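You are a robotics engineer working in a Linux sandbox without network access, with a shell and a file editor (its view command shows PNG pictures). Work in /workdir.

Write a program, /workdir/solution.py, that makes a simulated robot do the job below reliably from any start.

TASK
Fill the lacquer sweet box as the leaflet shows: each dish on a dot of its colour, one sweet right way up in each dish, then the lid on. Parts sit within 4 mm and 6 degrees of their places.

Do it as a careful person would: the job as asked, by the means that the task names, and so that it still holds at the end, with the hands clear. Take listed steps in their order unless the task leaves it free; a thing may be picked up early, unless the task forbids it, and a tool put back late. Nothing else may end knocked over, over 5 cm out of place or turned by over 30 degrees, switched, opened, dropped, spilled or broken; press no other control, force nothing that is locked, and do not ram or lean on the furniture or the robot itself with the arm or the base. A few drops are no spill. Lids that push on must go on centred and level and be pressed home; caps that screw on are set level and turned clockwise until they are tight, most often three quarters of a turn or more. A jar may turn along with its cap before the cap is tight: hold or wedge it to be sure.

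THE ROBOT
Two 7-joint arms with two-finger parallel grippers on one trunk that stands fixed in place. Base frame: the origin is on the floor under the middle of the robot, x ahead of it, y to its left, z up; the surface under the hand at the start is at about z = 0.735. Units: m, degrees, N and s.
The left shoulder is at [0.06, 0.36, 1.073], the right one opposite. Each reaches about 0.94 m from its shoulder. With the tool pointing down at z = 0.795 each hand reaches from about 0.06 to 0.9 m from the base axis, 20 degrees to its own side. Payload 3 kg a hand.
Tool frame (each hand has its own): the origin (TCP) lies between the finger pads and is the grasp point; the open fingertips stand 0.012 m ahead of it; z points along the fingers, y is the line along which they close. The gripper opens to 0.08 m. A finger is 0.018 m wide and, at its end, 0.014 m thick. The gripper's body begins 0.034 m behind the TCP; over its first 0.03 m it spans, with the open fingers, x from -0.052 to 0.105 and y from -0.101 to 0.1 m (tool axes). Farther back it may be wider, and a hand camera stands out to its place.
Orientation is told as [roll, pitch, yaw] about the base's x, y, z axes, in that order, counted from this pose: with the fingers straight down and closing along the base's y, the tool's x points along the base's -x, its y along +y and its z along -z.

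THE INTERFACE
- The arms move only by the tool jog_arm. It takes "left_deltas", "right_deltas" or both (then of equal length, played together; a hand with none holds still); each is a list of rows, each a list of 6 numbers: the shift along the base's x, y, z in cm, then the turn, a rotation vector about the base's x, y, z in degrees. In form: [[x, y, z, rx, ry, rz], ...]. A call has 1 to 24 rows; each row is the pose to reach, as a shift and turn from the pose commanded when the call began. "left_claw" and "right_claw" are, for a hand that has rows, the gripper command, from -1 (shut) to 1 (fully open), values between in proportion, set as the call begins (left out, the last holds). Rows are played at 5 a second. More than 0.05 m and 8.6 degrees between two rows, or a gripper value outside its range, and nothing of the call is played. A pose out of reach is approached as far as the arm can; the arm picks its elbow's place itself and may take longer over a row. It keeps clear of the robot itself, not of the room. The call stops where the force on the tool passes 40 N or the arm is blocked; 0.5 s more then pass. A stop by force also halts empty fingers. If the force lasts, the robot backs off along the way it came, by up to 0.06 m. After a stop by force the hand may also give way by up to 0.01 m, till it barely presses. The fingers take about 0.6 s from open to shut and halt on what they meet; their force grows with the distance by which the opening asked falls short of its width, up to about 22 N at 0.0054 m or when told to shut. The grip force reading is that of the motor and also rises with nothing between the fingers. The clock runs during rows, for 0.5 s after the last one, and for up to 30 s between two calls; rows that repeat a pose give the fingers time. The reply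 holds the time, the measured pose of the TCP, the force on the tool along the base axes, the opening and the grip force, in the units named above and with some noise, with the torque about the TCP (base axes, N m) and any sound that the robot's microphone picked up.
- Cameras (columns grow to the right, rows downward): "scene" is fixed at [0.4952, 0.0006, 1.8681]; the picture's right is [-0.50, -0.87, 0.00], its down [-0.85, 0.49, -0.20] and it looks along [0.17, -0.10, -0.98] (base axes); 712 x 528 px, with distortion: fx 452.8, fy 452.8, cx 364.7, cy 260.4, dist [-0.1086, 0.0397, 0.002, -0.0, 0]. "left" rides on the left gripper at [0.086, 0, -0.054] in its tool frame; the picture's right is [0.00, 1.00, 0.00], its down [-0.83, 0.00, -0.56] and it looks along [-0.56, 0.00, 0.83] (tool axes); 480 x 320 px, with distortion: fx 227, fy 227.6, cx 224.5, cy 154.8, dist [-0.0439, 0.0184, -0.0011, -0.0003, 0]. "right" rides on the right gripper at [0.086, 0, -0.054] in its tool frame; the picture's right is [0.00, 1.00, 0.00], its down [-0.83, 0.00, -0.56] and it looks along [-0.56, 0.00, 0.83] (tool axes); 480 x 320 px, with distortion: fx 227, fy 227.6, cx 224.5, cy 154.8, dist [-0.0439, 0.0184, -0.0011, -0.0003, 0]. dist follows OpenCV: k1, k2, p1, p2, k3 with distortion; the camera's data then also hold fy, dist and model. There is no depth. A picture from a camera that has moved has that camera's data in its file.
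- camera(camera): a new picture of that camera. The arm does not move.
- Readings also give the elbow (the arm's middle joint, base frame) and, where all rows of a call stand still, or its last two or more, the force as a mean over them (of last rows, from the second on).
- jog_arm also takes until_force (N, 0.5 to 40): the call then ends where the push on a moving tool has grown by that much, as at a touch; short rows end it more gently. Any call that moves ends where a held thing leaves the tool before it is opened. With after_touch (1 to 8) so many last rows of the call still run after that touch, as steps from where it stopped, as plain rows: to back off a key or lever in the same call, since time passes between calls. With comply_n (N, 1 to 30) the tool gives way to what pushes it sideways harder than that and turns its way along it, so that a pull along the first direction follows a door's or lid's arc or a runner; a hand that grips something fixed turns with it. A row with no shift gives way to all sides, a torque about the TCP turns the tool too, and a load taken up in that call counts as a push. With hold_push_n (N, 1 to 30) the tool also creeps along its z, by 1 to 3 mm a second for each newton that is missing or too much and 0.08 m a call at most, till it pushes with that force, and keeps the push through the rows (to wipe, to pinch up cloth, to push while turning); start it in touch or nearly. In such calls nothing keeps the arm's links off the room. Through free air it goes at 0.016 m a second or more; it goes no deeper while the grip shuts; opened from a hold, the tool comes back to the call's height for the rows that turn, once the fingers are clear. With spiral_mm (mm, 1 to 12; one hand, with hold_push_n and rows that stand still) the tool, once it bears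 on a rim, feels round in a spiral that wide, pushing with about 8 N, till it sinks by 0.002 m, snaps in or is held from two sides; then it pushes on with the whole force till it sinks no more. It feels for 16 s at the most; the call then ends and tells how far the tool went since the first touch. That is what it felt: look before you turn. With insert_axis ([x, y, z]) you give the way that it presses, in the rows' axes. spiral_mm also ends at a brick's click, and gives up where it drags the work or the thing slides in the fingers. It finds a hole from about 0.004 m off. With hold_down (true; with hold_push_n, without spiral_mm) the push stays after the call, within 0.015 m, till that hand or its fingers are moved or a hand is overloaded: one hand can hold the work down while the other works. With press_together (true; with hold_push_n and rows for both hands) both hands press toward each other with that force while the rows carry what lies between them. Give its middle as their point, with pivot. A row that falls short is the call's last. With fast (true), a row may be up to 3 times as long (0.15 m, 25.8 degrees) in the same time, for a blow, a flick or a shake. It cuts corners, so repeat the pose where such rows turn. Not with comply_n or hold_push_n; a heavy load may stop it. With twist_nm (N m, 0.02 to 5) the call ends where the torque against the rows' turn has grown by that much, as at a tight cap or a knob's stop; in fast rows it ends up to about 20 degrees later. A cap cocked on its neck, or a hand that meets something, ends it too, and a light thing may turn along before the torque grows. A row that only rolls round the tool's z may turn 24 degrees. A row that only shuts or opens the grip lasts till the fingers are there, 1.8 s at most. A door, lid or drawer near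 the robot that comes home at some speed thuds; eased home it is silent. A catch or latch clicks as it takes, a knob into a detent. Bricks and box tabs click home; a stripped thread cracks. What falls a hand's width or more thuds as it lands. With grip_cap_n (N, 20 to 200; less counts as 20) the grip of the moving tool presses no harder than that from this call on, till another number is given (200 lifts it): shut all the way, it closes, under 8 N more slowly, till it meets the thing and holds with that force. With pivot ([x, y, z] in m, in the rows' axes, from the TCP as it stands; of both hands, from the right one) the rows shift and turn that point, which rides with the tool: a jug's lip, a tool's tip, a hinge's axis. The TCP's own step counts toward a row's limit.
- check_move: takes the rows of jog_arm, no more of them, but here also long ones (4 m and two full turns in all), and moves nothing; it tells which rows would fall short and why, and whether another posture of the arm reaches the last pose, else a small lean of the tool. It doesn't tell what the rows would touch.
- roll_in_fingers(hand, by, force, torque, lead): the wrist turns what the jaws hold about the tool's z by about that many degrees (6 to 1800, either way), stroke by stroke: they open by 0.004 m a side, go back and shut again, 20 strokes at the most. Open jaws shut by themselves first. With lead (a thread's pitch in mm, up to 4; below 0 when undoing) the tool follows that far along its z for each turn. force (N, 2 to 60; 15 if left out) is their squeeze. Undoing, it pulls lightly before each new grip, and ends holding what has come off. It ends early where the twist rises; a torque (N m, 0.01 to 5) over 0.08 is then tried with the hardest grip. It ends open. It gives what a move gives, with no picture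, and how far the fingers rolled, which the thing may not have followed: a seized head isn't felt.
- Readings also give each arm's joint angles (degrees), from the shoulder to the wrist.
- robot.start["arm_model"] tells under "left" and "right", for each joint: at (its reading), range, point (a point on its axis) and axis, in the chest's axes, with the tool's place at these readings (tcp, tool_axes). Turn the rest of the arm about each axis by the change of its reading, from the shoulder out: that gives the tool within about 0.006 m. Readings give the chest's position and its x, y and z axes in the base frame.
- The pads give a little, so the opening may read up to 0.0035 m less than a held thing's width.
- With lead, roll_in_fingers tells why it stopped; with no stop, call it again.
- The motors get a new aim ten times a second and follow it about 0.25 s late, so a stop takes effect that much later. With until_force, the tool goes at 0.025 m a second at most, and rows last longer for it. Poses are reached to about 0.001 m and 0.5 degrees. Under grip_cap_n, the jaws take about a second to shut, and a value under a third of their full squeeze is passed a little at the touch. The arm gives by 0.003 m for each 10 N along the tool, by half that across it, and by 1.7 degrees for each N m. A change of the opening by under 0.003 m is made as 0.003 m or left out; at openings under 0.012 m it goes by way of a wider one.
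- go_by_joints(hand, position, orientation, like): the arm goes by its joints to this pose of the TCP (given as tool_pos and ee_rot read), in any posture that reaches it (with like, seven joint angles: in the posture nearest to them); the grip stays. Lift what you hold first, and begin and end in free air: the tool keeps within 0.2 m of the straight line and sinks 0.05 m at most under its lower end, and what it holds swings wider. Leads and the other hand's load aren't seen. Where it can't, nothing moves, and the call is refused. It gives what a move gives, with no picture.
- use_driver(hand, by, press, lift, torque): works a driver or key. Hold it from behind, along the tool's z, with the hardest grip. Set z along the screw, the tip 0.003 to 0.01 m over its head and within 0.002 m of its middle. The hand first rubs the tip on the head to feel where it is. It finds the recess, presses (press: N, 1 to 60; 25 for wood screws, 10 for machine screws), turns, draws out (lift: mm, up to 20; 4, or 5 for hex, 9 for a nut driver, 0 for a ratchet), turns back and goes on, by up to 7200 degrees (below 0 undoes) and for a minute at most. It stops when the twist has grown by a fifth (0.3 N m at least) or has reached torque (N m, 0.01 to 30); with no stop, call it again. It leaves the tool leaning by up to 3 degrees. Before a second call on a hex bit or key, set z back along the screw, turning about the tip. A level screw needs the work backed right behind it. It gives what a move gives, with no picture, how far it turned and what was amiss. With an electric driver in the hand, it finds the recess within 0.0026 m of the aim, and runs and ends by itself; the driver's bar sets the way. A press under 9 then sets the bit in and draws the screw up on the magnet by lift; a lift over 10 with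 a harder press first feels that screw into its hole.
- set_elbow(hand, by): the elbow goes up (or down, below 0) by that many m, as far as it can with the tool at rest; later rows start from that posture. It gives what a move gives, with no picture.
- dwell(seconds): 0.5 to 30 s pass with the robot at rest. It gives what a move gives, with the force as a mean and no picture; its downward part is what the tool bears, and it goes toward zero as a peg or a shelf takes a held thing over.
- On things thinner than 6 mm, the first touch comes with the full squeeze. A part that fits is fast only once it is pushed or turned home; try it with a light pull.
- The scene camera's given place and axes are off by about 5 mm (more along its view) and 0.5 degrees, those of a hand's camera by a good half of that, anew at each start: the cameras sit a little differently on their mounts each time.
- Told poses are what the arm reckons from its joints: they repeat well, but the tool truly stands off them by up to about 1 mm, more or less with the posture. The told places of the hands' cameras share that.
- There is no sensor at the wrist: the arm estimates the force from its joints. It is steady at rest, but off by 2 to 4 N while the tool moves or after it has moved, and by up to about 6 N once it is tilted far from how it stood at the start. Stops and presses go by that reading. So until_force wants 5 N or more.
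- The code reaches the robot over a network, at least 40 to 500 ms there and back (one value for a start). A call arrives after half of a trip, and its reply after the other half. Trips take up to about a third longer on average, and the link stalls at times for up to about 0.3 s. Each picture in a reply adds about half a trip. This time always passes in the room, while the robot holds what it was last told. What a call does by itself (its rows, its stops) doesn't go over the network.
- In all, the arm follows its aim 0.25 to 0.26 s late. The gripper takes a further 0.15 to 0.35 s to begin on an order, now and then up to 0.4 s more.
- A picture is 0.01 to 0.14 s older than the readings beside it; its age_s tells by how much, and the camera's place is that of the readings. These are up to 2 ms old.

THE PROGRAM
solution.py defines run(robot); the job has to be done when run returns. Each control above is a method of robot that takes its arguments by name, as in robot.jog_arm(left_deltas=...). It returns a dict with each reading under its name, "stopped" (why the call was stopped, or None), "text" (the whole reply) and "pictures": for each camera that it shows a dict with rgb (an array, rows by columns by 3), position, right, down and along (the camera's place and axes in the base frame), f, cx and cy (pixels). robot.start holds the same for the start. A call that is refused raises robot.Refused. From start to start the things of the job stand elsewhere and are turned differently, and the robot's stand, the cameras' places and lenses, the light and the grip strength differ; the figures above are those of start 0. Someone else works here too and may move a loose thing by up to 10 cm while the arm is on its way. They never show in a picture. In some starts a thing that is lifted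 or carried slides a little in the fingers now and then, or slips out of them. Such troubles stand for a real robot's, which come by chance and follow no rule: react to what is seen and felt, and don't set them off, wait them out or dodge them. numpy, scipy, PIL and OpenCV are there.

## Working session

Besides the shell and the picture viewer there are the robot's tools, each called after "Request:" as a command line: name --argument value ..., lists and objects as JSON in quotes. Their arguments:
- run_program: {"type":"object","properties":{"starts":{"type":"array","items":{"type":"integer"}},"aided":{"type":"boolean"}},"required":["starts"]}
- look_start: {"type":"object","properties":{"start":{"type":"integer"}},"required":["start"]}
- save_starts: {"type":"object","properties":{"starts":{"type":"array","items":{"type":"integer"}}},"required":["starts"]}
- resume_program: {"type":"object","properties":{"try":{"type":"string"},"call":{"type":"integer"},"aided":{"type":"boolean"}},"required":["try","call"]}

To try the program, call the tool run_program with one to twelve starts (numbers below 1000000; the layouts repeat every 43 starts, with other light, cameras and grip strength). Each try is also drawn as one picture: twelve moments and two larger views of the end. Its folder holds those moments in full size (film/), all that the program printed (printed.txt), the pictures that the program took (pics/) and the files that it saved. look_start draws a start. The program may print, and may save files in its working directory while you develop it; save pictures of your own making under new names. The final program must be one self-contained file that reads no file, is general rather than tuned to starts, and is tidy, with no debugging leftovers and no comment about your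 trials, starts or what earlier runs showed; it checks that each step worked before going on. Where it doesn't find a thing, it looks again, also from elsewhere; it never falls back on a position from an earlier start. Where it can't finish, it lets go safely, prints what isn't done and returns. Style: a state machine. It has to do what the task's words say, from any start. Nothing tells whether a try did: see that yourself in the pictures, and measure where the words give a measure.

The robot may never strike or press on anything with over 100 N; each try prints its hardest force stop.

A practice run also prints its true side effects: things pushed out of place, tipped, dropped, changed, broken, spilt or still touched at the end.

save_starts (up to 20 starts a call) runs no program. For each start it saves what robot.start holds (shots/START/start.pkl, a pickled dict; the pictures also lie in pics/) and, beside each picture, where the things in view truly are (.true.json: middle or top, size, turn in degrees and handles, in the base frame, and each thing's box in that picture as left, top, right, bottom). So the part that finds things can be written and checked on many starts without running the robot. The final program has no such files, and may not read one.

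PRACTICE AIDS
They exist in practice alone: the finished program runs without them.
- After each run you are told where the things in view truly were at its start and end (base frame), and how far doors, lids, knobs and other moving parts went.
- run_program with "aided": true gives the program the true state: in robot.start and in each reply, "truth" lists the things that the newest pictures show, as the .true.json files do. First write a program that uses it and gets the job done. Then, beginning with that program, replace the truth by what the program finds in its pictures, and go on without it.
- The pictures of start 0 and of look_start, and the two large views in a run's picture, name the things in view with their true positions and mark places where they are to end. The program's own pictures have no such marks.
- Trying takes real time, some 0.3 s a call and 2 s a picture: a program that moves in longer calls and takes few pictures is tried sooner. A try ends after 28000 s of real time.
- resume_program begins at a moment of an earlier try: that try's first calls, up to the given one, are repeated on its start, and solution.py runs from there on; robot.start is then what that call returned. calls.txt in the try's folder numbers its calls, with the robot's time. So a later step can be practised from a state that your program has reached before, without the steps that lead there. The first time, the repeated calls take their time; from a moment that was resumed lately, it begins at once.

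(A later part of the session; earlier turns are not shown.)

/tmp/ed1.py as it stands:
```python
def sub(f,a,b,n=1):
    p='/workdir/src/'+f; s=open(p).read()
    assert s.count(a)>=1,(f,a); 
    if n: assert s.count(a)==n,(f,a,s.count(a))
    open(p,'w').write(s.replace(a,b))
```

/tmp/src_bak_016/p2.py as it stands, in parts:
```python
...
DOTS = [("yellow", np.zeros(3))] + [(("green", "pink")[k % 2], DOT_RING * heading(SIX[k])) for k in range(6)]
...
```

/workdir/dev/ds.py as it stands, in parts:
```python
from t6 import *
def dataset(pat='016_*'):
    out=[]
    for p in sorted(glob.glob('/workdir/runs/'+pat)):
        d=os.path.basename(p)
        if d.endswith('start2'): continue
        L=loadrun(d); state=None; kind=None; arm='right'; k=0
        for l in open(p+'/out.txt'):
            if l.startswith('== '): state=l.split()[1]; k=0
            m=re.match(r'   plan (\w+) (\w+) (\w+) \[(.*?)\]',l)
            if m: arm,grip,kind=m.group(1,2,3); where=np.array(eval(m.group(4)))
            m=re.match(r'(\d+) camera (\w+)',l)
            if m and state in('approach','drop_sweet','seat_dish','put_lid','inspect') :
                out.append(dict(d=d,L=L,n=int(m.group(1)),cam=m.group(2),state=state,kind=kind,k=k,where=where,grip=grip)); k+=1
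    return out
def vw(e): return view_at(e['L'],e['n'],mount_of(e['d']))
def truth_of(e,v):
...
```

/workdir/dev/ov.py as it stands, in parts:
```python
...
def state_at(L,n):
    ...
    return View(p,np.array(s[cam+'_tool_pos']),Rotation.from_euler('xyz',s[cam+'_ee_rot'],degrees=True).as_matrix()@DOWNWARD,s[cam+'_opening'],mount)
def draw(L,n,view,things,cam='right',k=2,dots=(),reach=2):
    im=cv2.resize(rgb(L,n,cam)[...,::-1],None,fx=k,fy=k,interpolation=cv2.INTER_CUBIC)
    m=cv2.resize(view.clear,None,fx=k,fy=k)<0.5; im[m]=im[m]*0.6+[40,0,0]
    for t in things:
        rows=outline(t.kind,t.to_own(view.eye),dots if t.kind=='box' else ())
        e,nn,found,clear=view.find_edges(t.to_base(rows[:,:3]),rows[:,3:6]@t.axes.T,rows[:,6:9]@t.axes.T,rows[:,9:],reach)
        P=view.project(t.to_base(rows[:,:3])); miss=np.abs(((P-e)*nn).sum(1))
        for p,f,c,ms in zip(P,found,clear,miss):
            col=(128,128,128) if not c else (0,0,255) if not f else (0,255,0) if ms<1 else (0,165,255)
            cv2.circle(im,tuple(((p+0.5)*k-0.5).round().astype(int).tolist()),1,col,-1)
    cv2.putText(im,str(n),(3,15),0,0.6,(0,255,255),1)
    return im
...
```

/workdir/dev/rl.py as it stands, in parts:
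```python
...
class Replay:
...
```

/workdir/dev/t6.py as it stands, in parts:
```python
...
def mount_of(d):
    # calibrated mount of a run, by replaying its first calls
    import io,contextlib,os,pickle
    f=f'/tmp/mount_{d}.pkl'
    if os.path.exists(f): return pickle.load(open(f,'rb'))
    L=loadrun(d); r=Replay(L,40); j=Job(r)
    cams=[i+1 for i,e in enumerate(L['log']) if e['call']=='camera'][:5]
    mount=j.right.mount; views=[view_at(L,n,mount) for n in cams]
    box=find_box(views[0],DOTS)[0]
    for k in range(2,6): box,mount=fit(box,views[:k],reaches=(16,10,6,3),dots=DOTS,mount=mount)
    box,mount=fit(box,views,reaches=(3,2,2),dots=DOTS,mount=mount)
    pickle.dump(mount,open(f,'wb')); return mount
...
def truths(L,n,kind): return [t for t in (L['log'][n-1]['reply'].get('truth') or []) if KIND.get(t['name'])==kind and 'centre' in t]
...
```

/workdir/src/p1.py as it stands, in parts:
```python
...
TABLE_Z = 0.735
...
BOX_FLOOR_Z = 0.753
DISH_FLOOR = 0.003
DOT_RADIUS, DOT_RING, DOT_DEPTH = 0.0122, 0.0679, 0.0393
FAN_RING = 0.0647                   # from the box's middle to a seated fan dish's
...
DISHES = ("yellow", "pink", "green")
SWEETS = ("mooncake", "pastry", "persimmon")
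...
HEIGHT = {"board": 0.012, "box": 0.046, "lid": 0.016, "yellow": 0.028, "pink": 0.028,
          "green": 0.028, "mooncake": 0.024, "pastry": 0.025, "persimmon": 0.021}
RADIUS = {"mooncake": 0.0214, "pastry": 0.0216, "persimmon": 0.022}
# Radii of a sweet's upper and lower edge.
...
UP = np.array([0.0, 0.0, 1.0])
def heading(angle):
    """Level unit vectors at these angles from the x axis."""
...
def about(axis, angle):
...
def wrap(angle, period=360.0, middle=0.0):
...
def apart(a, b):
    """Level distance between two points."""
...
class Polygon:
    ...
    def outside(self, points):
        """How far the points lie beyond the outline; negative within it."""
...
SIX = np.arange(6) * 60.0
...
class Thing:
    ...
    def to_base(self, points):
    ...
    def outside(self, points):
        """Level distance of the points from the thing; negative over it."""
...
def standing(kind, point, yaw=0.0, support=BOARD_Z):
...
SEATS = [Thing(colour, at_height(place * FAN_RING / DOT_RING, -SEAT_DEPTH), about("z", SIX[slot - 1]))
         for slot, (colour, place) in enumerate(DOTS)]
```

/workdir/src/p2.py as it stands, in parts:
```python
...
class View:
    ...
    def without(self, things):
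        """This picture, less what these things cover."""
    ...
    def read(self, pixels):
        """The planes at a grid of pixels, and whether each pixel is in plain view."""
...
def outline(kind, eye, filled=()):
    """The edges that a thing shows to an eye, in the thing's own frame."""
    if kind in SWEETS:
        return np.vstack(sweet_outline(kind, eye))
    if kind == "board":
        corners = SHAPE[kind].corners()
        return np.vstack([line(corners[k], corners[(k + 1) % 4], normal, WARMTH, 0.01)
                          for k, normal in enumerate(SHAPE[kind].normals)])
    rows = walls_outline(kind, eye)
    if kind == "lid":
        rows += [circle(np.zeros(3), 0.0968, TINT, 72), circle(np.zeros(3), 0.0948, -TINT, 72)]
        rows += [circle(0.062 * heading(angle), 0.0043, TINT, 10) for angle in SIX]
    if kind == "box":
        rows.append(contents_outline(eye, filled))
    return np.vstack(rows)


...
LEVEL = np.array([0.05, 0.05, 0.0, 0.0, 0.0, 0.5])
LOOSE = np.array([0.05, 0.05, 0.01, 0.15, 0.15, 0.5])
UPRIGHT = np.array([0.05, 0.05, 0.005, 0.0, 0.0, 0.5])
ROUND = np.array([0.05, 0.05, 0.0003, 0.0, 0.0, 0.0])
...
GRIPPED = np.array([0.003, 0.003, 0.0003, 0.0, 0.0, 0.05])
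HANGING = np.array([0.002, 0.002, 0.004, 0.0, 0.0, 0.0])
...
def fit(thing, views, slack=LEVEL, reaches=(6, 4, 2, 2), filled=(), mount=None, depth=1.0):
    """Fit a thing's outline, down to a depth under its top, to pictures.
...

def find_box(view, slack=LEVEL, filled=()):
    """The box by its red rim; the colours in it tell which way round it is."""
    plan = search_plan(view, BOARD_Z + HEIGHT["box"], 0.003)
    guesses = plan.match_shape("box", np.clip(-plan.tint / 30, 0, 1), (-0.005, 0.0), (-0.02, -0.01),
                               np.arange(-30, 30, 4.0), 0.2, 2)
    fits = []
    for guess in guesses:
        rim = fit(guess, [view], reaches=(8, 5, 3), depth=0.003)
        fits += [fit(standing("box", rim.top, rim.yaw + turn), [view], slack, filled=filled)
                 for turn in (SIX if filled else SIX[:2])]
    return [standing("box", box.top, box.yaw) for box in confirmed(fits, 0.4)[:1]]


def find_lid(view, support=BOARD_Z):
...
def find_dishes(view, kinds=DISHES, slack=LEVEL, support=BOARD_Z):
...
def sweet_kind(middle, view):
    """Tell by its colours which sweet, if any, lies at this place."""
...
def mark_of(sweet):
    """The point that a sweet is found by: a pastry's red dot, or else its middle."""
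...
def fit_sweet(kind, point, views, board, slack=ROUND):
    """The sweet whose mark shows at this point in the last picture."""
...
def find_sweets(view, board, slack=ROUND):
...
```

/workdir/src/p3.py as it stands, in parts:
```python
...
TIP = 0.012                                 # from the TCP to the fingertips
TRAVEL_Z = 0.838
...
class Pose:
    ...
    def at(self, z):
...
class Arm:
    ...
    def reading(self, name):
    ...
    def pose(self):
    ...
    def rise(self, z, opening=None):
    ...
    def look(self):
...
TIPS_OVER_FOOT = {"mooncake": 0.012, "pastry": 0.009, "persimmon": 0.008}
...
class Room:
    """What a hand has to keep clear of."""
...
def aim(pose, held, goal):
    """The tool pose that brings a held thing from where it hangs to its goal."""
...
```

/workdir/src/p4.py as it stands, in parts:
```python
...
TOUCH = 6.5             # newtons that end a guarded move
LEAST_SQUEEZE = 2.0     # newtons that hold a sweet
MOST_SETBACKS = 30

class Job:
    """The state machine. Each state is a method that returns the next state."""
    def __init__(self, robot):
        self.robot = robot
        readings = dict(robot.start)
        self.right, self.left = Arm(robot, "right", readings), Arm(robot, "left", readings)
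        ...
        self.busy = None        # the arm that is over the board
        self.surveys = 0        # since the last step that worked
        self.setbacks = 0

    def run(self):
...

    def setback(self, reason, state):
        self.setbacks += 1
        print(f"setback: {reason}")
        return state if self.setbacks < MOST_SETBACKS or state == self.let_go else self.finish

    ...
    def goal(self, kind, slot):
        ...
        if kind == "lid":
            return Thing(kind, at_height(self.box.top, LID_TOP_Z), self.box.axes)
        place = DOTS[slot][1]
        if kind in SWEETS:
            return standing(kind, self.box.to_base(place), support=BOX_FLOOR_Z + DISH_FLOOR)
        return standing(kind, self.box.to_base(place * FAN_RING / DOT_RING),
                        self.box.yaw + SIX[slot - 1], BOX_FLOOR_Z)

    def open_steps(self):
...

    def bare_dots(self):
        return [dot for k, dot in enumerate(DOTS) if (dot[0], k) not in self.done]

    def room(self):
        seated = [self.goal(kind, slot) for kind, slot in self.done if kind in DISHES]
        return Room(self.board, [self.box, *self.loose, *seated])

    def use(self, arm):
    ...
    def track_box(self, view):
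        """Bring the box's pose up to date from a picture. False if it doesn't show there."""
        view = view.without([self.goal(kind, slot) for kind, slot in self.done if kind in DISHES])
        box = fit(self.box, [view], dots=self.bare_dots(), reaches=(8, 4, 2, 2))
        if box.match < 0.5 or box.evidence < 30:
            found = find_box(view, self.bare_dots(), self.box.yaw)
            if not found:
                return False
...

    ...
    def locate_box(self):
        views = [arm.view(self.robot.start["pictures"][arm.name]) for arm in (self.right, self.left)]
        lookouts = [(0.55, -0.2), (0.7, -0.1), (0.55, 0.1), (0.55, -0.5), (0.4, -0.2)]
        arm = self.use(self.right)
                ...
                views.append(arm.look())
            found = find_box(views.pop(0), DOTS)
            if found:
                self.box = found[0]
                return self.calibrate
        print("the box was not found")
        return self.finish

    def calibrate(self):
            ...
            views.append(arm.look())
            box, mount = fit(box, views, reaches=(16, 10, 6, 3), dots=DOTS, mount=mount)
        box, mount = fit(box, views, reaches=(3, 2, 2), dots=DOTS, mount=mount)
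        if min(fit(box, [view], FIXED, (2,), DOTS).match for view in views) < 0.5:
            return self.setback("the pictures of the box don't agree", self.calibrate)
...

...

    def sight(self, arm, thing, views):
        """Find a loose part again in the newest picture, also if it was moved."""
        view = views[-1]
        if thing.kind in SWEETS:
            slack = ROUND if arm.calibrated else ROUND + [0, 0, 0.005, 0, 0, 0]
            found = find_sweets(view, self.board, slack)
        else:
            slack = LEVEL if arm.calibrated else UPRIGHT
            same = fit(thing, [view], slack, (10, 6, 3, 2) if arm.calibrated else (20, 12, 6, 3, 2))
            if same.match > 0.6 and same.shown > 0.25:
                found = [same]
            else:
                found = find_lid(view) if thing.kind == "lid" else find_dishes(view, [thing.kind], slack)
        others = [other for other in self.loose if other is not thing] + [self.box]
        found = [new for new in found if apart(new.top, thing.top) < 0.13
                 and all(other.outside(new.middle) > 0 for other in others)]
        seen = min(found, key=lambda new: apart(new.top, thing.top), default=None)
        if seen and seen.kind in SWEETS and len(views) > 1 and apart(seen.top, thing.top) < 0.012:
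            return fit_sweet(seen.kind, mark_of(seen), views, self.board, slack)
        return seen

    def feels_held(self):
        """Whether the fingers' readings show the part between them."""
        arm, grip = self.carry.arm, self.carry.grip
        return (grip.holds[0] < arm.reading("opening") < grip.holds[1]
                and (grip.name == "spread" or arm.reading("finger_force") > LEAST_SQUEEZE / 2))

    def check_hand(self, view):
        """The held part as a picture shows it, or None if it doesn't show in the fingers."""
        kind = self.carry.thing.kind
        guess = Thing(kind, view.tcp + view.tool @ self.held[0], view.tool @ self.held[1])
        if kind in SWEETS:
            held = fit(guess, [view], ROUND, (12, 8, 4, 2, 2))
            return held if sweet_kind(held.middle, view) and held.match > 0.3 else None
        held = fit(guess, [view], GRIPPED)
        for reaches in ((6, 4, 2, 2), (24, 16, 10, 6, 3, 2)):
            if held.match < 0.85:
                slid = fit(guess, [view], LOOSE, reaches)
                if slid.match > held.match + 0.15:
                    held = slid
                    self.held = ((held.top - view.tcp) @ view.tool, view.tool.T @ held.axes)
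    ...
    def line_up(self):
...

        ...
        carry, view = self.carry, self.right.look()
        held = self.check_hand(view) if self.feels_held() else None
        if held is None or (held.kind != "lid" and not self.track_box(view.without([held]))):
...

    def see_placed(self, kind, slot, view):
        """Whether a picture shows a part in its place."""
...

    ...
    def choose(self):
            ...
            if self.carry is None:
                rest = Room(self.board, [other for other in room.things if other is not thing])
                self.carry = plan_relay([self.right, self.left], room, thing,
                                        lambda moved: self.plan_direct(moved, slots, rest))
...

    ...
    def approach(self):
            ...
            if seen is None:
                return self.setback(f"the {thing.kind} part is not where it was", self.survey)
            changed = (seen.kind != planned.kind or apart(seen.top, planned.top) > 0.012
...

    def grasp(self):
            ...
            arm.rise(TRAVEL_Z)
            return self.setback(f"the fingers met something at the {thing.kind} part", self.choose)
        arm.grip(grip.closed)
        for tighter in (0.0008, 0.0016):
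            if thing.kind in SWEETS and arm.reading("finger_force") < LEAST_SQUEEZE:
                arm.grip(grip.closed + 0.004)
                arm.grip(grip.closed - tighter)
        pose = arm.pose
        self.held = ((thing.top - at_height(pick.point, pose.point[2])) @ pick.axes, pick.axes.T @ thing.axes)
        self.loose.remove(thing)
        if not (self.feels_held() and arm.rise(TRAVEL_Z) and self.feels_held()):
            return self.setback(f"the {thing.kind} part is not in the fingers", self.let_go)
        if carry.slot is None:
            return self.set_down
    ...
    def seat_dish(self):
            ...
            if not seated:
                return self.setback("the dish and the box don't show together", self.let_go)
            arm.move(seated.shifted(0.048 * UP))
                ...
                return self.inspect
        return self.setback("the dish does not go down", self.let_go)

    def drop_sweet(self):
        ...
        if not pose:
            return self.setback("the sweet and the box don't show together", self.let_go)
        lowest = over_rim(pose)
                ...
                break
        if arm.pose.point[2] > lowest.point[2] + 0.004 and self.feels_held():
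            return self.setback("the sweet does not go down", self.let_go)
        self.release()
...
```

```bash
cd /workdir; cat > /tmp/e2.py <<'E'
exec(open('/tmp/ed1.py').read())
sub('p2.py','''def find_box(view, slack=LEVEL, filled=()):
    """The box by its red rim; the colours in it tell which way round it is."""''','''def find_box(view, slack, filled, former=None):
    """The box by its red rim; its former pose, or else its dots, tell which way round it is."""''')
sub('p2.py','''        fits += [fit(standing("box", rim.top, rim.yaw + turn), [view], slack, filled=filled)
                 for turn in (SIX if filled else SIX[:2])]
''','''        yaws = (wrap(rim.yaw, 60, former.yaw),) if former else (rim.yaw, rim.yaw + 60)
        fits += [fit(standing("box", rim.top, yaw), [view], slack, filled=filled) for yaw in yaws]
''')
f='p4.py'
sub(f,'''LEAST_SQUEEZE = 2.0     # newtons that hold a sweet
''','')
sub(f,'''        self.surveys = 0        # since the last step that worked
''','''        self.surveys = 0        # since the last step that worked
        self.tried = []         # poses of the tool at which something went wrong since then
''')
sub(f,'''    def setback(self, reason, state):
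        self.setbacks += 1
''','''    def setback(self, reason, state, *tried):
        self.setbacks += 1
        self.tried += tried
''')
sub(f,'''        place = DOTS[slot][1]
        if kind in SWEETS:
            return standing(kind, self.box.to_base(place), support=BOX_FLOOR_Z + DISH_FLOOR)
        return standing(kind, self.box.to_base(place * FAN_RING / DOT_RING),
                        self.box.yaw + SIX[slot - 1], BOX_FLOOR_Z)
''','''        if kind in SWEETS:
            return standing(kind, self.box.to_base(DOTS[slot][1]), support=BOX_FLOOR_Z + DISH_FLOOR)
        return Thing(kind, self.box.to_base(SEATS[slot].top), self.box.axes @ SEATS[slot].axes)
''')
sub(f,'''    def bare_dots(self):
        return [dot for k, dot in enumerate(DOTS) if (dot[0], k) not in self.done]
''','''    def filled(self):
        """The slots that hold a dish."""
        return [slot for kind, slot in self.done if kind in DISHES]
''')
sub(f,'''        return Room(self.board, [self.box, *self.loose, *seated])
''','''        return Room(self.board, [self.box, *self.loose, *seated], self.tried)
''')
sub(f,'''        view = view.without([self.goal(kind, slot) for kind, slot in self.done if kind in DISHES])
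        box = fit(self.box, [view], dots=self.bare_dots(), reaches=(8, 4, 2, 2))
        if box.match < 0.5 or box.evidence < 30:
            found = find_box(view, self.bare_dots(), self.box.yaw)
''','''        box = fit(self.box, [view], LEVEL, (8, 4, 2, 2), self.filled())
        if box.match < 0.5 or box.evidence < 30:
            found = find_box(view, LEVEL if self.right.calibrated else LOOSE, self.filled(), self.box)
''')
sub(f,'''            found = find_box(views.pop(0), DOTS)
            if found:
                self.box = found[0]
                return self.calibrate
''','''            found = find_box(views.pop(0), LOOSE, self.filled(), self.box if self.done else None)
            if found:
                self.box = found[0]
                return self.survey if arm.calibrated else self.calibrate
''')
sub(f,'''        views = [arm.view(self.robot.start["pictures"][arm.name]) for arm in (self.right, self.left)]
''','''        views = [] if self.box else [arm.view(self.robot.start["pictures"][arm.name]) for arm in (self.right, self.left)]
''')
sub(f,'reaches=(16, 10, 6, 3), dots=DOTS, mount=mount','reaches=(16, 10, 6, 3), mount=mount')
sub(f,'reaches=(3, 2, 2), dots=DOTS, mount=mount','reaches=(3, 2, 2), mount=mount')
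sub(f,'FIXED, (2,), DOTS)','FIXED, (2,))')
s=open('/workdir/src/p4.py').read()
a=s.index('    def sight(self'); b=s.index('    def see_placed')
s=s[:a]+'''    def sight(self, arm, thing, views):
        """Find a loose part again in the newest picture, also if it was moved."""
        view = views[-1]
        if thing.kind in SWEETS:
            slack = ROUND if arm.calibrated else ROUND + [0, 0, 0.005, 0, 0, 0]
            same = fit_sweet(thing.kind, mark_of(thing), [view], self.board, slack)
            there = same.match > 0.4 and sweet_kind(same.middle, view) == thing.kind
        else:
            slack = LEVEL if arm.calibrated else UPRIGHT
            same = fit(thing, [view], slack, (10, 6, 3, 2) if arm.calibrated else (20, 12, 6, 3, 2))
            there = same.shown > 0.25 and same.match > (0.35 if apart(same.top, thing.top) < 0.002 else 0.6)
        found = ([same] if there else find_sweets(view, self.board, slack) if thing.kind in SWEETS
                 else find_lid(view) if thing.kind == "lid" else find_dishes(view, [thing.kind], slack))
        others = [other for other in self.loose if other is not thing] + [self.box]
        found = [new for new in found if apart(new.top, thing.top) < 0.13
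                 and all(other.outside(new.middle) > 0 for other in others)]
        seen = min(found, key=lambda new: apart(new.top, thing.top), default=None)
        if seen and seen.kind in SWEETS and len(views) > 1 and apart(seen.top, thing.top) < 0.012:
            return fit_sweet(seen.kind, mark_of(seen), views, self.board, slack)
        return seen

    def check_hand(self, view):
        """The held part as a picture shows it, or None if it doesn't show in the fingers."""
        kind = self.carry.thing.kind
        guess = Thing(kind, view.tcp + view.tool @ self.held[0], view.tool @ self.held[1])
        if kind in SWEETS:
            held = fit(guess, [view], HANGING, (12, 8, 4, 2, 2))
            there = held.match > 0.3 and sweet_kind(held.middle, view) and apart(held.top, guess.top) < 0.005
            return guess if there else None
        held = fit(guess, [view], GRIPPED)
        for reaches in ((6, 4, 2, 2), (24, 16, 10, 6, 3, 2)):
            if held.match < 0.85:
                slid = fit(guess, [view], LOOSE, reaches)
                if slid.match > held.match + 0.15:
                    held = slid
                    self.held = ((held.top - view.tcp) @ view.tool, view.tool.T @ held.axes)
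        return held if held.match > 0.35 else None

    def holding(self):
        """Whether the part is in the fingers. The light grip on a sweet is too faint to tell, so that is looked at."""
        arm, grip = self.carry.arm, self.carry.grip
        if self.carry.thing.kind in SWEETS:
            return self.check_hand(arm.look()) is not None
        return grip.holds[0] < arm.reading("opening") < grip.holds[1]

    def line_up(self):
        """Look at the held part and the box in one picture, and give the pose that puts it in.

        None if the part has left its place in the fingers, or the box its place on the board.
        """
        carry, view = self.carry, self.right.look()
        held = self.check_hand(view) if carry.thing.kind in SWEETS or self.holding() else None
        if held is None or (held.kind != "lid" and not self.track_box(view.without([held]))):
            return None
        goal = self.goal(held.kind, carry.slot)
        return aim(self.right.pose, held, goal) if apart(goal.top, carry.goal.top) < 0.02 else None

'''+s[b:]
open('/workdir/src/p4.py','w').write(s)
sub(f,'''                rest = Room(self.board, [other for other in room.things if other is not thing])
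''','''                rest = Room(self.board, [other for other in room.things if other is not thing], self.tried)
''')
sub(f,'''part is not where it was", self.survey)''','''part is not where it was", self.survey, carry.pick)''')
sub(f,'''at the {thing.kind} part", self.choose)''','''at the {thing.kind} part", self.choose, pick)''')
sub(f,'''        for tighter in (0.0008, 0.0016):
            if thing.kind in SWEETS and arm.reading("finger_force") < LEAST_SQUEEZE:
                arm.grip(grip.closed + 0.004)
                arm.grip(grip.closed - tighter)
''','')
sub(f,'''        if not (self.feels_held() and arm.rise(TRAVEL_Z) and self.feels_held()):
            return self.setback(f"the {thing.kind} part is not in the fingers", self.let_go)
''','''        if not ((thing.kind in SWEETS or self.holding()) and arm.rise(TRAVEL_Z) and self.holding()):
            return self.setback(f"the {thing.kind} part is not in the fingers", self.let_go, pick)
''')
sub(f,'''    if arm.pose.point[2] > lowest.point[2] + 0.004 and self.feels_held():
            return self.setback("the sweet does not go down", self.let_go)''','''    if arm.pose.point[2] > lowest.point[2] + 0.004:
            return self.setback("the sweet does not go down", self.let_go, pose)''')
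sub(f,'self.feels_held()','self.holding()',0)
sub(f,'''"the dish and the box don't show together", self.let_go)''','''"the dish and the box don't show together", self.let_go, self.carry.place)''')
sub(f,'''"the sweet and the box don't show together", self.let_go)''','''"the sweet and the box don't show together", self.let_go, self.carry.place)''')
sub(f,'''"the dish does not go down", self.let_go)''','''"the dish does not go down", self.let_go, seated)''')
sub(f,'''                self.surveys = 0
                return self.choose''','''                self.surveys, self.tried = 0, []
                return self.choose''')
E
python /tmp/e2.py; sed -i 's/dots=(),reach=2/filled=(),reach=2/; s/dots if t.kind==.box. else ()/filled/' dev/ov.py; sed -i 's/,dots=DOTS,mount/,mount/g; s/find_box(views\[0\],DOTS)/find_box(views[0],LOOSE,())/' dev/t6.py; sed -i "s/dataset(pat='016_\*')/dataset(pat='016_*')/" dev/ds.py; cd dev; for k in pastry mooncake persimmon; do python t8.py $k; done
```

```text
pastry 65
('approach', 0) 0:+0.6(63) 22:+0.6(131) 45:+0.5(131) 68:+0.3(127) 90:+0.0(127) 112:+0.4(123) 135:+0.6(114) 158:+0.5(116) 180:+0.4(62)
('approach', 1) 0:+0.2(55) 22:+0.3(125) 45:+0.5(123) 68:+0.5(130) 90:+0.1(121) 112:+0.6(123) 135:+0.6(121) 158:+0.3(127) 180:+0.2(62)
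('drop_sweet', 0) 0:-1.4(38) 22:-1.0(85) 135:-1.1(34) 158:-0.5(119) 180:-0.2(61)
mooncake 70
('approach', 0) 0:+0.0(68) 22:+0.0(134) 45:+0.2(132) 68:+0.2(130) 90:+0.4(137) 112:-0.0(138) 135:-0.2(135) 158:-0.3(135) 180:-0.1(69)
('approach', 1) 0:-0.1(68) 22:-0.0(134) 45:+0.2(132) 68:+0.4(130) 90:+0.4(136) 112:+0.1(134) 135:-0.2(135) 158:-0.1(136) 180:-0.1(68)
('drop_sweet', 0) 0:-0.6(66) 22:-0.5(102) 112:-0.2(63) 135:-0.3(140) 158:-0.1(141) 180:-0.1(71)
persimmon 12
('approach', 0) 0:+0.2(12) 22:+0.2(23) 45:+0.4(24) 68:+0.3(24) 90:+0.0(23) 112:-0.0(22) 135:-0.1(22) 158:+0.3(23) 180:+0.7(11)
('approach', 1) 0:-0.1(12) 22:+0.1(24) 45:+0.3(23) 68:+0.3(24) 90:-0.1(24) 112:-0.1(24) 135:+0.3(23) 158:+0.2(24) 180:-0.1(11)
('drop_sweet', 0) 0:-0.4(9) 22:+0.2(21) 135:-0.2(10) 158:-0.2(24) 180:-0.1(12)
```

```bash
cd /workdir; sed -i 's/"pastry": 0.0216/"pastry": 0.0219/' src/p1.py; cd dev; cat > t10.py <<'E'
from ds import *
import ov,time
# in-hand sweets: presence check, true and empty
D=[e for e in dataset() if e['kind'] in SWEETS and e['cam']=='right' and e['state']=='drop_sweet']
for e in D:
    v=vw(e); t=truth_of(e,v); k=e['kind']
    z=TIPS_OVER_FOOT[k]+TIP
    guess=Thing(k,v.tcp+UP*(HEIGHT[k]-z))
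    held=fit(guess,[v],HANGING,(12,8,4,2,2)); kd=sweet_kind(held.middle,v); kd0=sweet_kind(guess.middle,v)
    there=held.match>0.3 and kd and apart(held.top,guess.top)<0.005
    flag=not there or held.match<0.5 or kd!=k or apart(held.top,guess.top)>0.002
    if flag: print(e['d'],e['n'],k,kd,kd0,f'{held.match:.2f}',(held.top-guess.top)*1000,'true',(np.array(t['centre'])-guess.middle)*1000 if t else None,'OK' if there else 'NONE')
print(len(D))
E
python t10.py
```

```text
016_start17 201 mooncake mooncake mooncake 0.80 [ 2.02  0.49 -0.32] true [ 1.2 -0.6  0.3] OK
016_start17 235 pastry pastry pastry 0.78 [ 1.62  1.99 -0.73] true [ 0.5 -0.3  0.6] OK
016_start17 252 pastry pastry pastry 0.80 [ 2.74  0.66 -0.1 ] true [ 0.3 -1.   1.4] OK
016_start17 284 pastry pastry pastry 0.76 [-1.42  3.44 -0.53] true [0.4 0.5 1.1] OK
016_start17 314 pastry pastry pastry 0.79 [-1.23  3.27 -0.63] true [ 0.8 -0.2  0.6] OK
016_start17 344 pastry pastry pastry 0.75 [-1.    3.29 -0.13] true [ 0.5 -0.1  0.8] OK
016_start17 374 pastry pastry pastry 0.84 [-1.48  3.79 -0.68] true [-0.2  0.4  0.4] OK
016_start17 404 pastry pastry pastry 0.70 [-1.6   3.52 -0.45] true [0.3 0.1 1.4] OK
016_start17 434 pastry pastry pastry 0.90 [-1.44  3.58 -1.  ] true [1.2 0.1 0.2] OK
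016_start17 464 pastry pastry pastry 0.71 [ 0.09  3.03 -0.92] true [ 1.1  0.3 -0.3] OK
016_start25 217 mooncake persimmon persimmon 0.78 [-0.05  0.41 -0.73] true [ 0.2 -0.5  0.3] OK
016_start25 805 pastry pastry pastry 0.60 [ 2.42  0.17 -0.05] true [ 0.3 -0.1  1.2] OK
016_start4 422 mooncake persimmon persimmon 0.81 [ 2.04  0.48 -1.18] true [ 0.2 -0.5 -0.7] OK
016_start4 456 pastry pastry pastry 0.65 [1.06 2.64 0.02] true [0.1 1.2 1.1] OK
016_start4 486 pastry pastry pastry 0.59 [1.01 2.59 0.07] true [0.6 0.4 1.6] OK
016_start4 503 pastry pastry pastry 0.73 [-0.89  3.36 -0.39] true [-0.4  0.6  1.3] OK
016_start4 533 pastry pastry pastry 0.52 [-0.26  2.13  0.13] true [0.  0.8 1.3] OK
016_start5 258 mooncake persimmon mooncake 0.89 [ 0.4   0.19 -0.65] true [-0.8  0.1 -0.7] OK
016_start5 335 pastry pastry pastry 0.80 [1.36 2.09 0.09] true [0.5 0.1 1.2] OK
016_start5 352 pastry pastry pastry 0.85 [-0.88  2.93 -0.38] true [0.  0.5 1.6] OK
016_start5 382 pastry pastry pastry 0.78 [-1.21  3.17 -0.38] true [-0.6  1.   0.5] OK
016_start5 412 pastry pastry pastry 0.75 [-1.16  3.18 -0.2 ] true [-0.7  1.   1. ] OK
016_start5 442 pastry pastry pastry 0.77 [-0.54  2.66  0.05] true [-0.8  0.7  1. ] OK
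016_start6 614 mooncake persimmon persimmon 0.85 [ 1.21  0.15 -1.19] true [0.  0.3 0.1] OK
016_start7 197 mooncake persimmon persimmon 0.85 [ 0.81  0.29 -1.64] true [-0.4  0.3 -0.1] OK
016_start7 214 mooncake persimmon persimmon 0.77 [ 1.08  0.34 -0.97] true [ 0.3  0.5 -0.8] OK
016_start7 268 mooncake persimmon persimmon 0.81 [-0.08  0.33 -0.11] true [-0.5  0.5 -0.1] OK
016_start7 285 pastry pastry pastry 0.71 [ 1.44  1.6  -0.77] true [0.3 0.7 1.1] OK
016_start7 302 pastry pastry pastry 0.79 [ 2.15  0.38 -0.62] true [ 0.1  0.7 -0. ] OK
016_start7 332 pastry pastry pastry 0.78 [-0.81  2.61 -0.85] true [-1.   1.3  0.6] OK
016_start8 193 mooncake persimmon persimmon 0.86 [ 0.75  0.58 -1.42] true [ 0.  -0.3 -0.7] OK
016_start8 210 mooncake persimmon persimmon 0.81 [ 1.46  0.34 -0.47] true [ 0.4  0.6 -0.1] OK
016_start8 240 mooncake persimmon persimmon 0.74 [-0.34  0.54 -0.99] true [-0.3 -0.7  0.2] OK
016_start8 257 pastry pastry pastry 0.71 [ 2.1   2.19 -0.4 ] true [0.7 0.7 1.1] OK
016_start8 287 pastry pastry pastry 0.84 [ 1.49  2.12 -0.75] true [ 0.   0.5 -0.2] OK
016_start8 321 pastry pastry pastry 0.81 [-0.66  2.92 -1.25] true [-0.2  1.7  0.2] OK
016_start8 353 persimmon persimmon persimmon 0.50 [-0.55 -1.92  3.17] true [-0.2  0.3 -0.2] OK
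016_start9 262 mooncake persimmon persimmon 0.82 [-0.15  0.3  -0.97] true [ 0.2  0.1 -0.3] OK
016_start9 279 pastry pastry pastry 0.81 [ 1.37  1.73 -1.86] true [ 0.5  0.4 -0.4] OK
016_start9 296 pastry pastry pastry 0.80 [ 2.48  0.99 -0.49] true [0.6 0.  1.3] OK
016_start9 313 pastry pastry pastry 0.87 [-0.81  1.98 -0.44] true [0.5 0.2 1.2] OK
59
```

```bash
cd /workdir; sed -i 's/apart(held.top, guess.top) < 0.005/apart(held.top, guess.top) < 0.006/' src/p4.py; cd dev; cat > t11.py <<'E'
from ds import *
import ov,time
D=dataset()
mode=sys.argv[1]
if mode=='empty':
    n=0
    for e in [e for e in D if e['state'] in('approach','inspect') and e['cam']=='right'][::3]:
        v=vw(e); n+=1
        for k in SWEETS:
            guess=Thing(k,v.tcp+UP*(HEIGHT[k]-TIPS_OVER_FOOT[k]-TIP))
            held=fit(guess,[v],HANGING,(12,8,4,2,2))
            if held.match>0.3 and sweet_kind(held.middle,v): print(e['d'],e['n'],e['state'],e['k'],k,f'{held.match:.2f}',(held.top-guess.top)*1000)
    print(n)
if mode=='box':
    G={}
    for e in [e for e in D if e['state'] in('seat_dish','drop_sweet','inspect') and e['cam']=='right']:
        v=vw(e); L=e['L']; n=e['n']; b=truths(L,n,'box')
        if not b or (e['kind']=='lid'): continue
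        b=b[0]; box=standing('box',b['centre'],b['yaw']+90); filled=[]; held=[]
        for k in DISHES+SWEETS:
            for t in truths(L,n,k):
                c=np.array(t['centre'])
                if c[2]>0.79 and apart(c,v.tcp)<0.03: held.append(Thing(k,c+UP*HEIGHT[k]/2,about('z',t['yaw']+270)))
        # dishes in the box: from the nearest earlier overview
        for m in range(n,0,-1):
            r=L['log'][m-1]
            if r['call']=='camera' and r['reply'].get('truth') and state_at(L,m)['right_tool_pos'][2]>0.9 and truths(L,m,'box') and apart(state_at(L,m)['right_tool_pos'],b['centre'])<0.1:
                filled=[s for s in range(7) for t in truths(L,m,DOTS[s][0]) if apart(t['centre'],box.to_base(SEATS[s].top))<0.006 and t['centre'][2]<0.77]; break
        g=standing('box',box.top+[0.0015,-0.001,0],box.yaw+0.5)
        f=fit(g,[v.without(held)],LEVEL,(8,4,2,2),filled); err=(f.top-box.top)*1000
        G.setdefault((e['state'],len(filled)),[]).append([np.hypot(*err[:2]),abs(f.yaw-box.yaw),f.match,f.evidence])
        if np.hypot(*err[:2])>1.8 or f.match<0.55 or f.evidence<60: print(e['d'],n,e['state'],filled,err,f'{f.yaw-box.yaw:.1f} m {f.match:.2f} ev {f.evidence:.0f}')
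    for k in sorted(G): g=np.array(G[k]); print(k,len(g),'med',np.median(g,0),'max',g.max(0)[:2],'min',g.min(0)[2:])
E
python t11.py empty & python t11.py box; wait
```

```text
016_start5 342 inspect 0 persimmon 0.31 [ 1.62  0.87 -0.39]
016_start5 449 inspect 0 persimmon 0.35 [1.52 0.17 0.23]
016_start8 294 inspect 0 mooncake 0.31 [-0.41 -0.65 -5.83]
250
016_start17 110 seat_dish [0, 2, 4] [0.21 1.98 0.  ] -0.2 m 0.79 ev 188
016_start17 184 drop_sweet [0, 1, 2, 3, 4, 5, 6] [0.63 1.82 0.  ] -0.1 m 0.79 ev 283
016_start17 252 drop_sweet [0, 1, 2, 3, 4, 5, 6] [0.62 1.75 0.  ] -0.1 m 0.72 ev 263
016_start3 366 seat_dish [0, 4] [-1.59 -0.89  0.  ] -0.1 m 0.79 ev 145
('drop_sweet', 7) 51 med [  0.66   0.19   0.75 271.  ] max [1.92 0.48] min [  0.58 219.  ]
('inspect', 1) 10 med [  0.74   0.26   0.89 445.5 ] max [1.08 0.53] min [  0.86 399.  ]
('inspect', 2) 9 med [  0.79   0.27   0.88 482.  ] max [1.08 0.47] min [  0.82 434.  ]
('inspect', 3) 10 med [  0.69   0.28   0.87 513.  ] max [1.11 0.55] min [  0.8 419. ]
('inspect', 4) 8 med [  0.72   0.18   0.86 560.5 ] max [1.26 0.39] min [  0.81 517.  ]
('inspect', 5) 9 med [  0.92   0.21   0.89 610.  ] max [1.07 0.51] min [  0.83 537.  ]
('inspect', 6) 9 med [  0.62   0.12   0.86 639.  ] max [1.28 0.38] min [  0.82 563.  ]
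('inspect', 7) 56 med [  0.78   0.14   0.87 683.  ] max [1.59 0.47] min [  0.79 613.  ]
('seat_dish', 0) 12 med [  0.47   0.22   0.77 210.  ] max [1.41 0.45] min [  0.66 188.  ]
('seat_dish', 2) 25 med [  0.97   0.33   0.83 148.  ] max [1.83 0.81] min [  0.63 103.  ]
('seat_dish', 3) 10 med [  0.59   0.31   0.81 176.  ] max [1.99 0.46] min [  0.7 142. ]
('seat_dish', 4) 8 med [  0.87   0.21   0.84 174.  ] max [1.64 0.45] min [  0.73 144.  ]
('seat_dish', 5) 24 med [  0.91   0.32   0.79 199.  ] max [1.61 0.6 ] min [  0.69 162.  ]
('seat_dish', 6) 23 med [  0.6    0.14   0.73 174.  ] max [1.26 0.53] min [  0.64 135.  ]
```

```bash
cd /workdir; sed -i 's/there = held.match > 0.3 and/there = held.match > 0.42 and/' src/p4.py; cd dev; cat >> t11.py <<'E'
if mode=='shift':
    rng=np.random.default_rng(0); G={}
    for e in [e for e in D if e['state'] in('seat_dish','drop_sweet','inspect') and e['cam']=='right'][::5]:
        v=vw(e); L=e['L']; n=e['n']; b=truths(L,n,'box')
        if not b or (e['kind']=='lid'): continue
        b=b[0]; box=standing('box',b['centre'],b['yaw']+90); filled=[]; held=[]
        for k in DISHES+SWEETS:
            for t in truths(L,n,k):
                c=np.array(t['centre'])
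                if c[2]>0.79 and apart(c,v.tcp)<0.03: held.append(Thing(k,c+UP*HEIGHT[k]/2,about('z',t['yaw']+270)))
        for m in range(n,0,-1):
            r=L['log'][m-1]
            if r['call']=='camera' and r['reply'].get('truth') and state_at(L,m)['right_tool_pos'][2]>0.9 and truths(L,m,'box') and apart(state_at(L,m)['right_tool_pos'],b['centre'])<0.1:
                filled=[s for s in range(7) for t in truths(L,m,DOTS[s][0]) if apart(t['centre'],box.to_base(SEATS[s].top))<0.006 and t['centre'][2]<0.77]; break
        for dist in (0.004,0.008,0.015,0.04):
            j=Job(Replay(L,0)); j.right.calibrated=True; j.done={(DOTS[s][0],s) for s in filled}
            j.box=standing('box',box.top+dist*heading(rng.uniform(0,360)),box.yaw+rng.uniform(-3,3))
            ok=j.track_box(v.without(held)); err=apart(j.box.top,box.top)*1000
            r='lost' if not ok else 'good' if err<2.3 else 'WRONG'
            if r=='WRONG': print(e['d'],n,e['state'],dist,err,j.box.match,j.box.evidence)
            G.setdefault((e['state'],dist),[]).append(r)
    for k in sorted(G): print(k,{r:G[k].count(r) for r in set(G[k])})
if mode=='sight':
    G={}; prev=None
    for e in [e for e in D if e['state']=='approach' and e['cam']=='right']:
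        L=e['L']; n=e['n']; v=vw(e); T=truths(L,n,e['kind'])
        if e['k']==0:
            j=Job(Replay(L,0)); j.right.calibrated=True; views=[]
            txt=open(L['dir']+'/out.txt').read(); m=re.search(r'board board \[(.*?)\] yaw (\S+)',txt); j.board=standing('board',eval(m.group(1)),float(m.group(2)),TABLE_Z)
            m=re.search(r'box box \[(.*?)\] yaw (\S+)',txt); j.box=standing('box',eval(m.group(1)))
            plan=[l for l in txt[:txt.index(f'\n{n} camera')].split('\n') if l.startswith('   plan')][-1]
            th=Thing(e['kind'],e['where'].copy(),about('z',float(re.search(r'yaw (\S+)',plan).group(1))))
        if th is None: continue
        views.append(v); s=j.sight(j.right,th,views)
        t=min(T,key=lambda t:apart(t['centre'],th.top)) if T else None
        moved=apart(t['centre'],th.middle)*1000 if t else -1
        err=min(apart(t['centre'],s.middle) for t in T)*1000 if s and T else -1
        if s is None or err>2.2 or s.kind!=th.kind: print(e['d'],n,e['k'],e['kind'],f'moved {moved:.0f} tilt',t and t['tilt'],None if s is None else f'{s.kind} err {err:.1f} m {s.match:.2f} tilt {s.tilt:.0f}')
        elif s: G.setdefault((e['kind'],e['k']),[]).append([err,s.match])
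        th=s
    for k in sorted(G): g=np.array(G[k]); print(k,len(g),'med',np.median(g,0),'max err',g[:,0].max().round(1),'min match',g[:,1].min().round(2))
E
python t11.py shift > /tmp/o1 & python t11.py sight; wait; cat /tmp/o1
```

```text
016_start10 30 1 yellow moved 73 tilt 0 None
016_start5 269 1 mooncake moved 1 tilt 25 mooncake err 2.5 m 0.76 tilt 37
016_start5 299 1 mooncake moved 2 tilt 34 mooncake err 3.0 m 0.68 tilt 38
016_start6 30 1 yellow moved 65 tilt 0 None
016_start7 225 1 mooncake moved 2 tilt 31 mooncake err 2.8 m 0.77 tilt 38
016_start7 249 1 mooncake moved 1 tilt 28 mooncake err 2.4 m 0.78 tilt 38
016_start9 243 1 mooncake moved 1 tilt 30 mooncake err 2.6 m 0.79 tilt 38
('green', 0) 47 med [0.44 0.9 ] max err 2.2 min match 0.85
('green', 1) 47 med [0.61 0.91] max err 2.0 min match 0.66
('lid', 0) 4 med [0.58 0.78] max err 1.1 min match 0.67
('lid', 1) 4 med [0.57 0.78] max err 1.1 min match 0.73
('mooncake', 0) 33 med [0.72 0.9 ] max err 1.8 min match 0.79
('mooncake', 1) 28 med [0.48 0.87] max err 1.4 min match 0.76
('pastry', 0) 136 med [0.47 0.86] max err 1.9 min match 0.6
('pastry', 1) 134 med [0.48 0.84] max err 1.5 min match 0.57
('persimmon', 0) 7 med [0.65 0.9 ] max err 1.1 min match 0.83
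('persimmon', 1) 6 med [0.61 0.88] max err 1.1 min match 0.84
('pink', 0) 48 med [0.55 0.89] max err 1.8 min match 0.69
('pink', 1) 48 med [0.63 0.92] max err 1.5 min match 0.65
('yellow', 0) 44 med [0.67 0.77] max err 1.2 min match 0.59
('yellow', 1) 42 med [0.54 0.55] max err 1.0 min match 0.45
016_start4 325 seat_dish 0.008 7.765461434999391 0.5163934426229508 126.0
('drop_sweet', 0.004) {'lost': 1, 'good': 8}
('drop_sweet', 0.008) {'lost': 3, 'good': 6}
('drop_sweet', 0.015) {'lost': 4, 'good': 5}
('drop_sweet', 0.04) {'lost': 4, 'good': 5}
('inspect', 0.004) {'good': 25}
('inspect', 0.008) {'good': 25}
('inspect', 0.015) {'good': 25}
('inspect', 0.04) {'good': 25}
('seat_dish', 0.004) {'good': 20}
('seat_dish', 0.008) {'lost': 4, 'WRONG': 1, 'good': 15}
('seat_dish', 0.015) {'lost': 17, 'good': 3}
('seat_dish', 0.04) {'lost': 18, 'good': 2}
```

```bash
cd /workdir; cat > /tmp/e3.py <<'E'
exec(open('/tmp/ed1.py').read())
sub('p4.py','''        box = fit(self.box, [view], LEVEL, (8, 4, 2, 2), self.filled())
        if box.match < 0.5 or box.evidence < 30:
''','''        box = max((fit(self.box, [view], LEVEL, reaches, self.filled())
                   for reaches in ((8, 4, 2, 2), (24, 14, 8, 4, 2, 2))), key=lambda box: box.evidence)
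        if box.match < 0.53 or box.evidence < 60:
''')
E
python /tmp/e3.py; cd dev; python t11.py shift > /tmp/o1 & cd /workdir/dev; timeout 560 python tp.py 'range(0,22)'; wait; cat /tmp/o1
```

```text
0 [ 0.8  -0.18] 9s/3 ye0 pi6 pi4(5.000000000000007,0.0) L(7.999999999999998,0.0)>pi2(4.999999999999995,0.0) gr3 L(-24.999999999999996,0.0)>gr5 L>gr1(-0.0,-7.999999999999992) mo4[10] mo6[11] R>mo2(4.999999999999995,0.0)[15] pa5[10] pa3[11] pa1(9.99999999999999,1.5902773407317584e-15)[21] pe0[10] li0 
1 [ 0.7  -0.13] 8s/1 ye0 pi4 pi2(9.99999999999999,3.1805546814635168e-15) L>pi6 gr3 gr5(4.999999999999995,3.0000000000000027) L>gr1 mo2[10] R>mo6[10] R>mo4[10] pa5[10] R>pa1[10] R>pa3[11] pe0[10] li0 
2 [ 0.7  -0.28] 8s/3 ye0 pi4 pi2 L>pi6 gr3 gr1 gr5 mo2[10] mo4[10] R>mo6[11] pa5[10] pa1[10] pa3[11] pe0[10] li0 
3 [ 0.8  -0.13] 15s/4 ye0 L>pi4 L(7.999999999999998,0.0)>pi6 L>pi2(-14.000000000000007,0.0)[23] gr5 L(-0.0,4.000000000000005)>gr3 L>gr1(-10.000000000000002,9.99999999999999) mo4[10] mo6[10] mo2(10.000000000000002,0.0)[20] pa5[10] pa3[10] pa1(14.999999999999996,-1.5902773407317584e-15)[26] R>pe0[10] li0 
4 [ 0.8  -0.23] 10s/3 ye0 pi4 pi2 L>pi6 gr3 L(-24.999999999999996,0.0)>gr5 L>gr1(-1.2722218725854067e-14,5.999999999999983) mo2[10] mo4[10] mo6[11] pa5[10] pa3[11] R>pa1(9.99999999999999,1.5902773407317584e-15)[21] pe0[10] li0 
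5 [ 0.8  -0.18] 10s/3 ye0 pi4(5.000000000000007,0.0) L>pi2(4.999999999999995,0.0) L>pi6 gr3 L(-24.999999999999996,0.0)>gr5 L>gr1(-0.0,8.00000000000001) mo4[10] R>mo6[11] R>mo2(4.999999999999995,0.0)[15] pa5[10] pa3[11] pa1(9.99999999999999,1.5902773407317584e-15)[21] pe0[10] li0 
6 [ 0.75 -0.18] 7s/1 ye0 pi4 pi2(13.999999999999995,-3.0000000000000027)[34] L>pi6 gr3 L>gr5 L>gr1 mo2[10] R>mo4[10] R>mo6[11] pa5[10] pa1[10] R>pa3[10] pe0[10] li0 
7 [ 0.7  -0.18] 7s/2 ye0 pi4 pi2 L>pi6 gr3 gr5(4.999999999999995,-2.9999999999999916) R>gr1 mo2[10] mo4[10] R>mo6[11] pa5[10] pa1[10] R>pa3[10] pe0[10] li0 
8 [ 0.75 -0.23] 8s/2 ye0 pi4 pi6 L>pi2 gr3 gr5(4.999999999999995,-2.9999999999999916) R(-0.0,-3.999999999999993)>gr1 mo2[10] mo4[10] R>mo6[11] pa5[10] pa1[10] pa3[11] R>pe0[10] li0 
9 [ 0.75 -0.23] 8s/3 ye0 pi4 pi2 L>pi6 gr3 gr5(4.999999999999995,-2.9999999999999916) R(-0.0,-3.999999999999993)>gr1 mo2[10] R>mo4[10] R>mo6[11] pa5[10] pa1[10] pa3[11] pe0[10] li0 
10 [ 0.8  -0.13] 11s/2 ye0 L>pi4 L>pi6 L>pi2(-10.000000000000002,-3.0000000000000044) gr3 L(-0.0,4.000000000000005)>gr5 L>gr1(-10.000000000000002,9.99999999999999) mo6[11] R>mo4[10] R>mo2(10.000000000000002,0.0)[20] pa5[10] pa3[10] R>pa1(14.999999999999996,-1.5902773407317584e-15)[27] R>pe0[10] li0 
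11 [ 0.75 -0.13] 8s/2 ye0 pi4 pi2(-10.000000000000002,0.0) L>pi6(-5.000000000000007,0.0) gr3 L>gr5 L>gr1 mo2[10] mo4[10] R>mo6[11] pa5[10] pa3[10] pa1[10] pe0[10] li0 
12 [ 0.8  -0.13] 10s/2 ye0 L>pi4 L>pi6 L>pi2(-14.000000000000007,0.0) gr3 L(-0.0,4.000000000000005)>gr5 L>gr1(-10.000000000000002,9.99999999999999) mo4[10] mo6[11] R>mo2(10.000000000000002,0.0)[20] pa5[10] R>pa3[10] R>pa1(14.999999999999996,-1.5902773407317584e-15)[27] R>pe0[10] li0 
13 [ 0.7  -0.13] 8s/2 ye0 pi4 pi2 L>pi6 gr3 L>gr5 L>gr1 mo2[10] R>mo6[10] R>mo4[10] pa5[10] pa1[10] pa3[10] pe0[10] li0 
14 [ 0.8  -0.23] 57s/25 ye0 pi4 pi6 L>pi2 gr3 L>gr5 !!green[1][[0.87, -0.02]]mo2[10] mo4[10] R>mo6[11] pa5[10] pa3[11] R>pa1(9.99999999999999,1.5902773407317584e-15)[21] R>pe0[10] li0 
15 [ 0.7  -0.28] 6s/1 ye0 pi4 pi6 L>pi2 gr3 gr5 gr1 mo2[11] R>mo4[10] R>mo6[11] pa5[10] pa1[10] R>pa3[11] pe0[10] li0 
16 [ 0.7  -0.08] 9s/3 ye0 pi4 pi2(4.999999999999995,-3.0000000000000027) L>pi6(-5.000000000000007,0.0) gr3 L>gr5 L>gr1 mo2[10] R>mo6[10] R>mo4[10] pa5[10] pa3[10] pa1[11] R>pe0[10] li0 
17 [ 0.7  -0.28] 8s/3 ye0 pi4 pi2 L>pi6 gr3 gr5 gr1 mo2[10] mo4[10] mo6[11] pa5[10] pa1[10] R>pa3[10] R>pe0[10] li0 
18 [ 0.7  -0.13] 7s/2 ye0 pi4 pi6 L>pi2(-5.000000000000007,0.0) gr3 L>gr5 L>gr1 mo2[10] mo6[11] R>mo4[10] pa5[10] pa1[10] R>pa3[11] R>pe0[10] li0 
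19 [ 0.65 -0.08] 8s/2 ye0 pi4 pi2 L>pi6 gr3 gr5(9.99999999999999,-2.9999999999999916)[28] L>gr1 mo2[10] mo6[11] R>mo4[11] pa5[10] pa3[10] R>pa1[10] pe0[10] li0 
20 [ 0.8  -0.23] 68s/29 ye0 pi6 pi4(5.000000000000007,0.0) L>pi2 gr3 L>gr5 !!green[1][[0.87, -0.02]]mo2[10] mo4[10] mo6[11] pa5[10] R>pa3[11] R>pa1(9.99999999999999,1.5902773407317584e-15)[21] pe0[10] li0 
21 [ 0.8  -0.23] 9s/2 ye0 pi4 pi6 L>pi2 gr3 L(-24.999999999999996,0.0)>gr5 L>gr1(-1.2722218725854067e-14,5.999999999999983) mo2[10] mo6[11] R>mo4[10] pa5[10] pa3[11] R>pa1(9.99999999999999,1.5902773407317584e-15)[21] pe0[10] li0 
('drop_sweet', 0.004) {'good': 9}
('drop_sweet', 0.008) {'good': 9}
('drop_sweet', 0.015) {'good': 9}
('drop_sweet', 0.04) {'lost': 4, 'good': 5}
('inspect', 0.004) {'good': 25}
('inspect', 0.008) {'good': 25}
('inspect', 0.015) {'good': 25}
('inspect', 0.04) {'good': 25}
('seat_dish', 0.004) {'good': 20}
('seat_dish', 0.008) {'good': 20}
('seat_dish', 0.015) {'lost': 1, 'good': 19}
('seat_dish', 0.04) {'lost': 18, 'good': 2}
```

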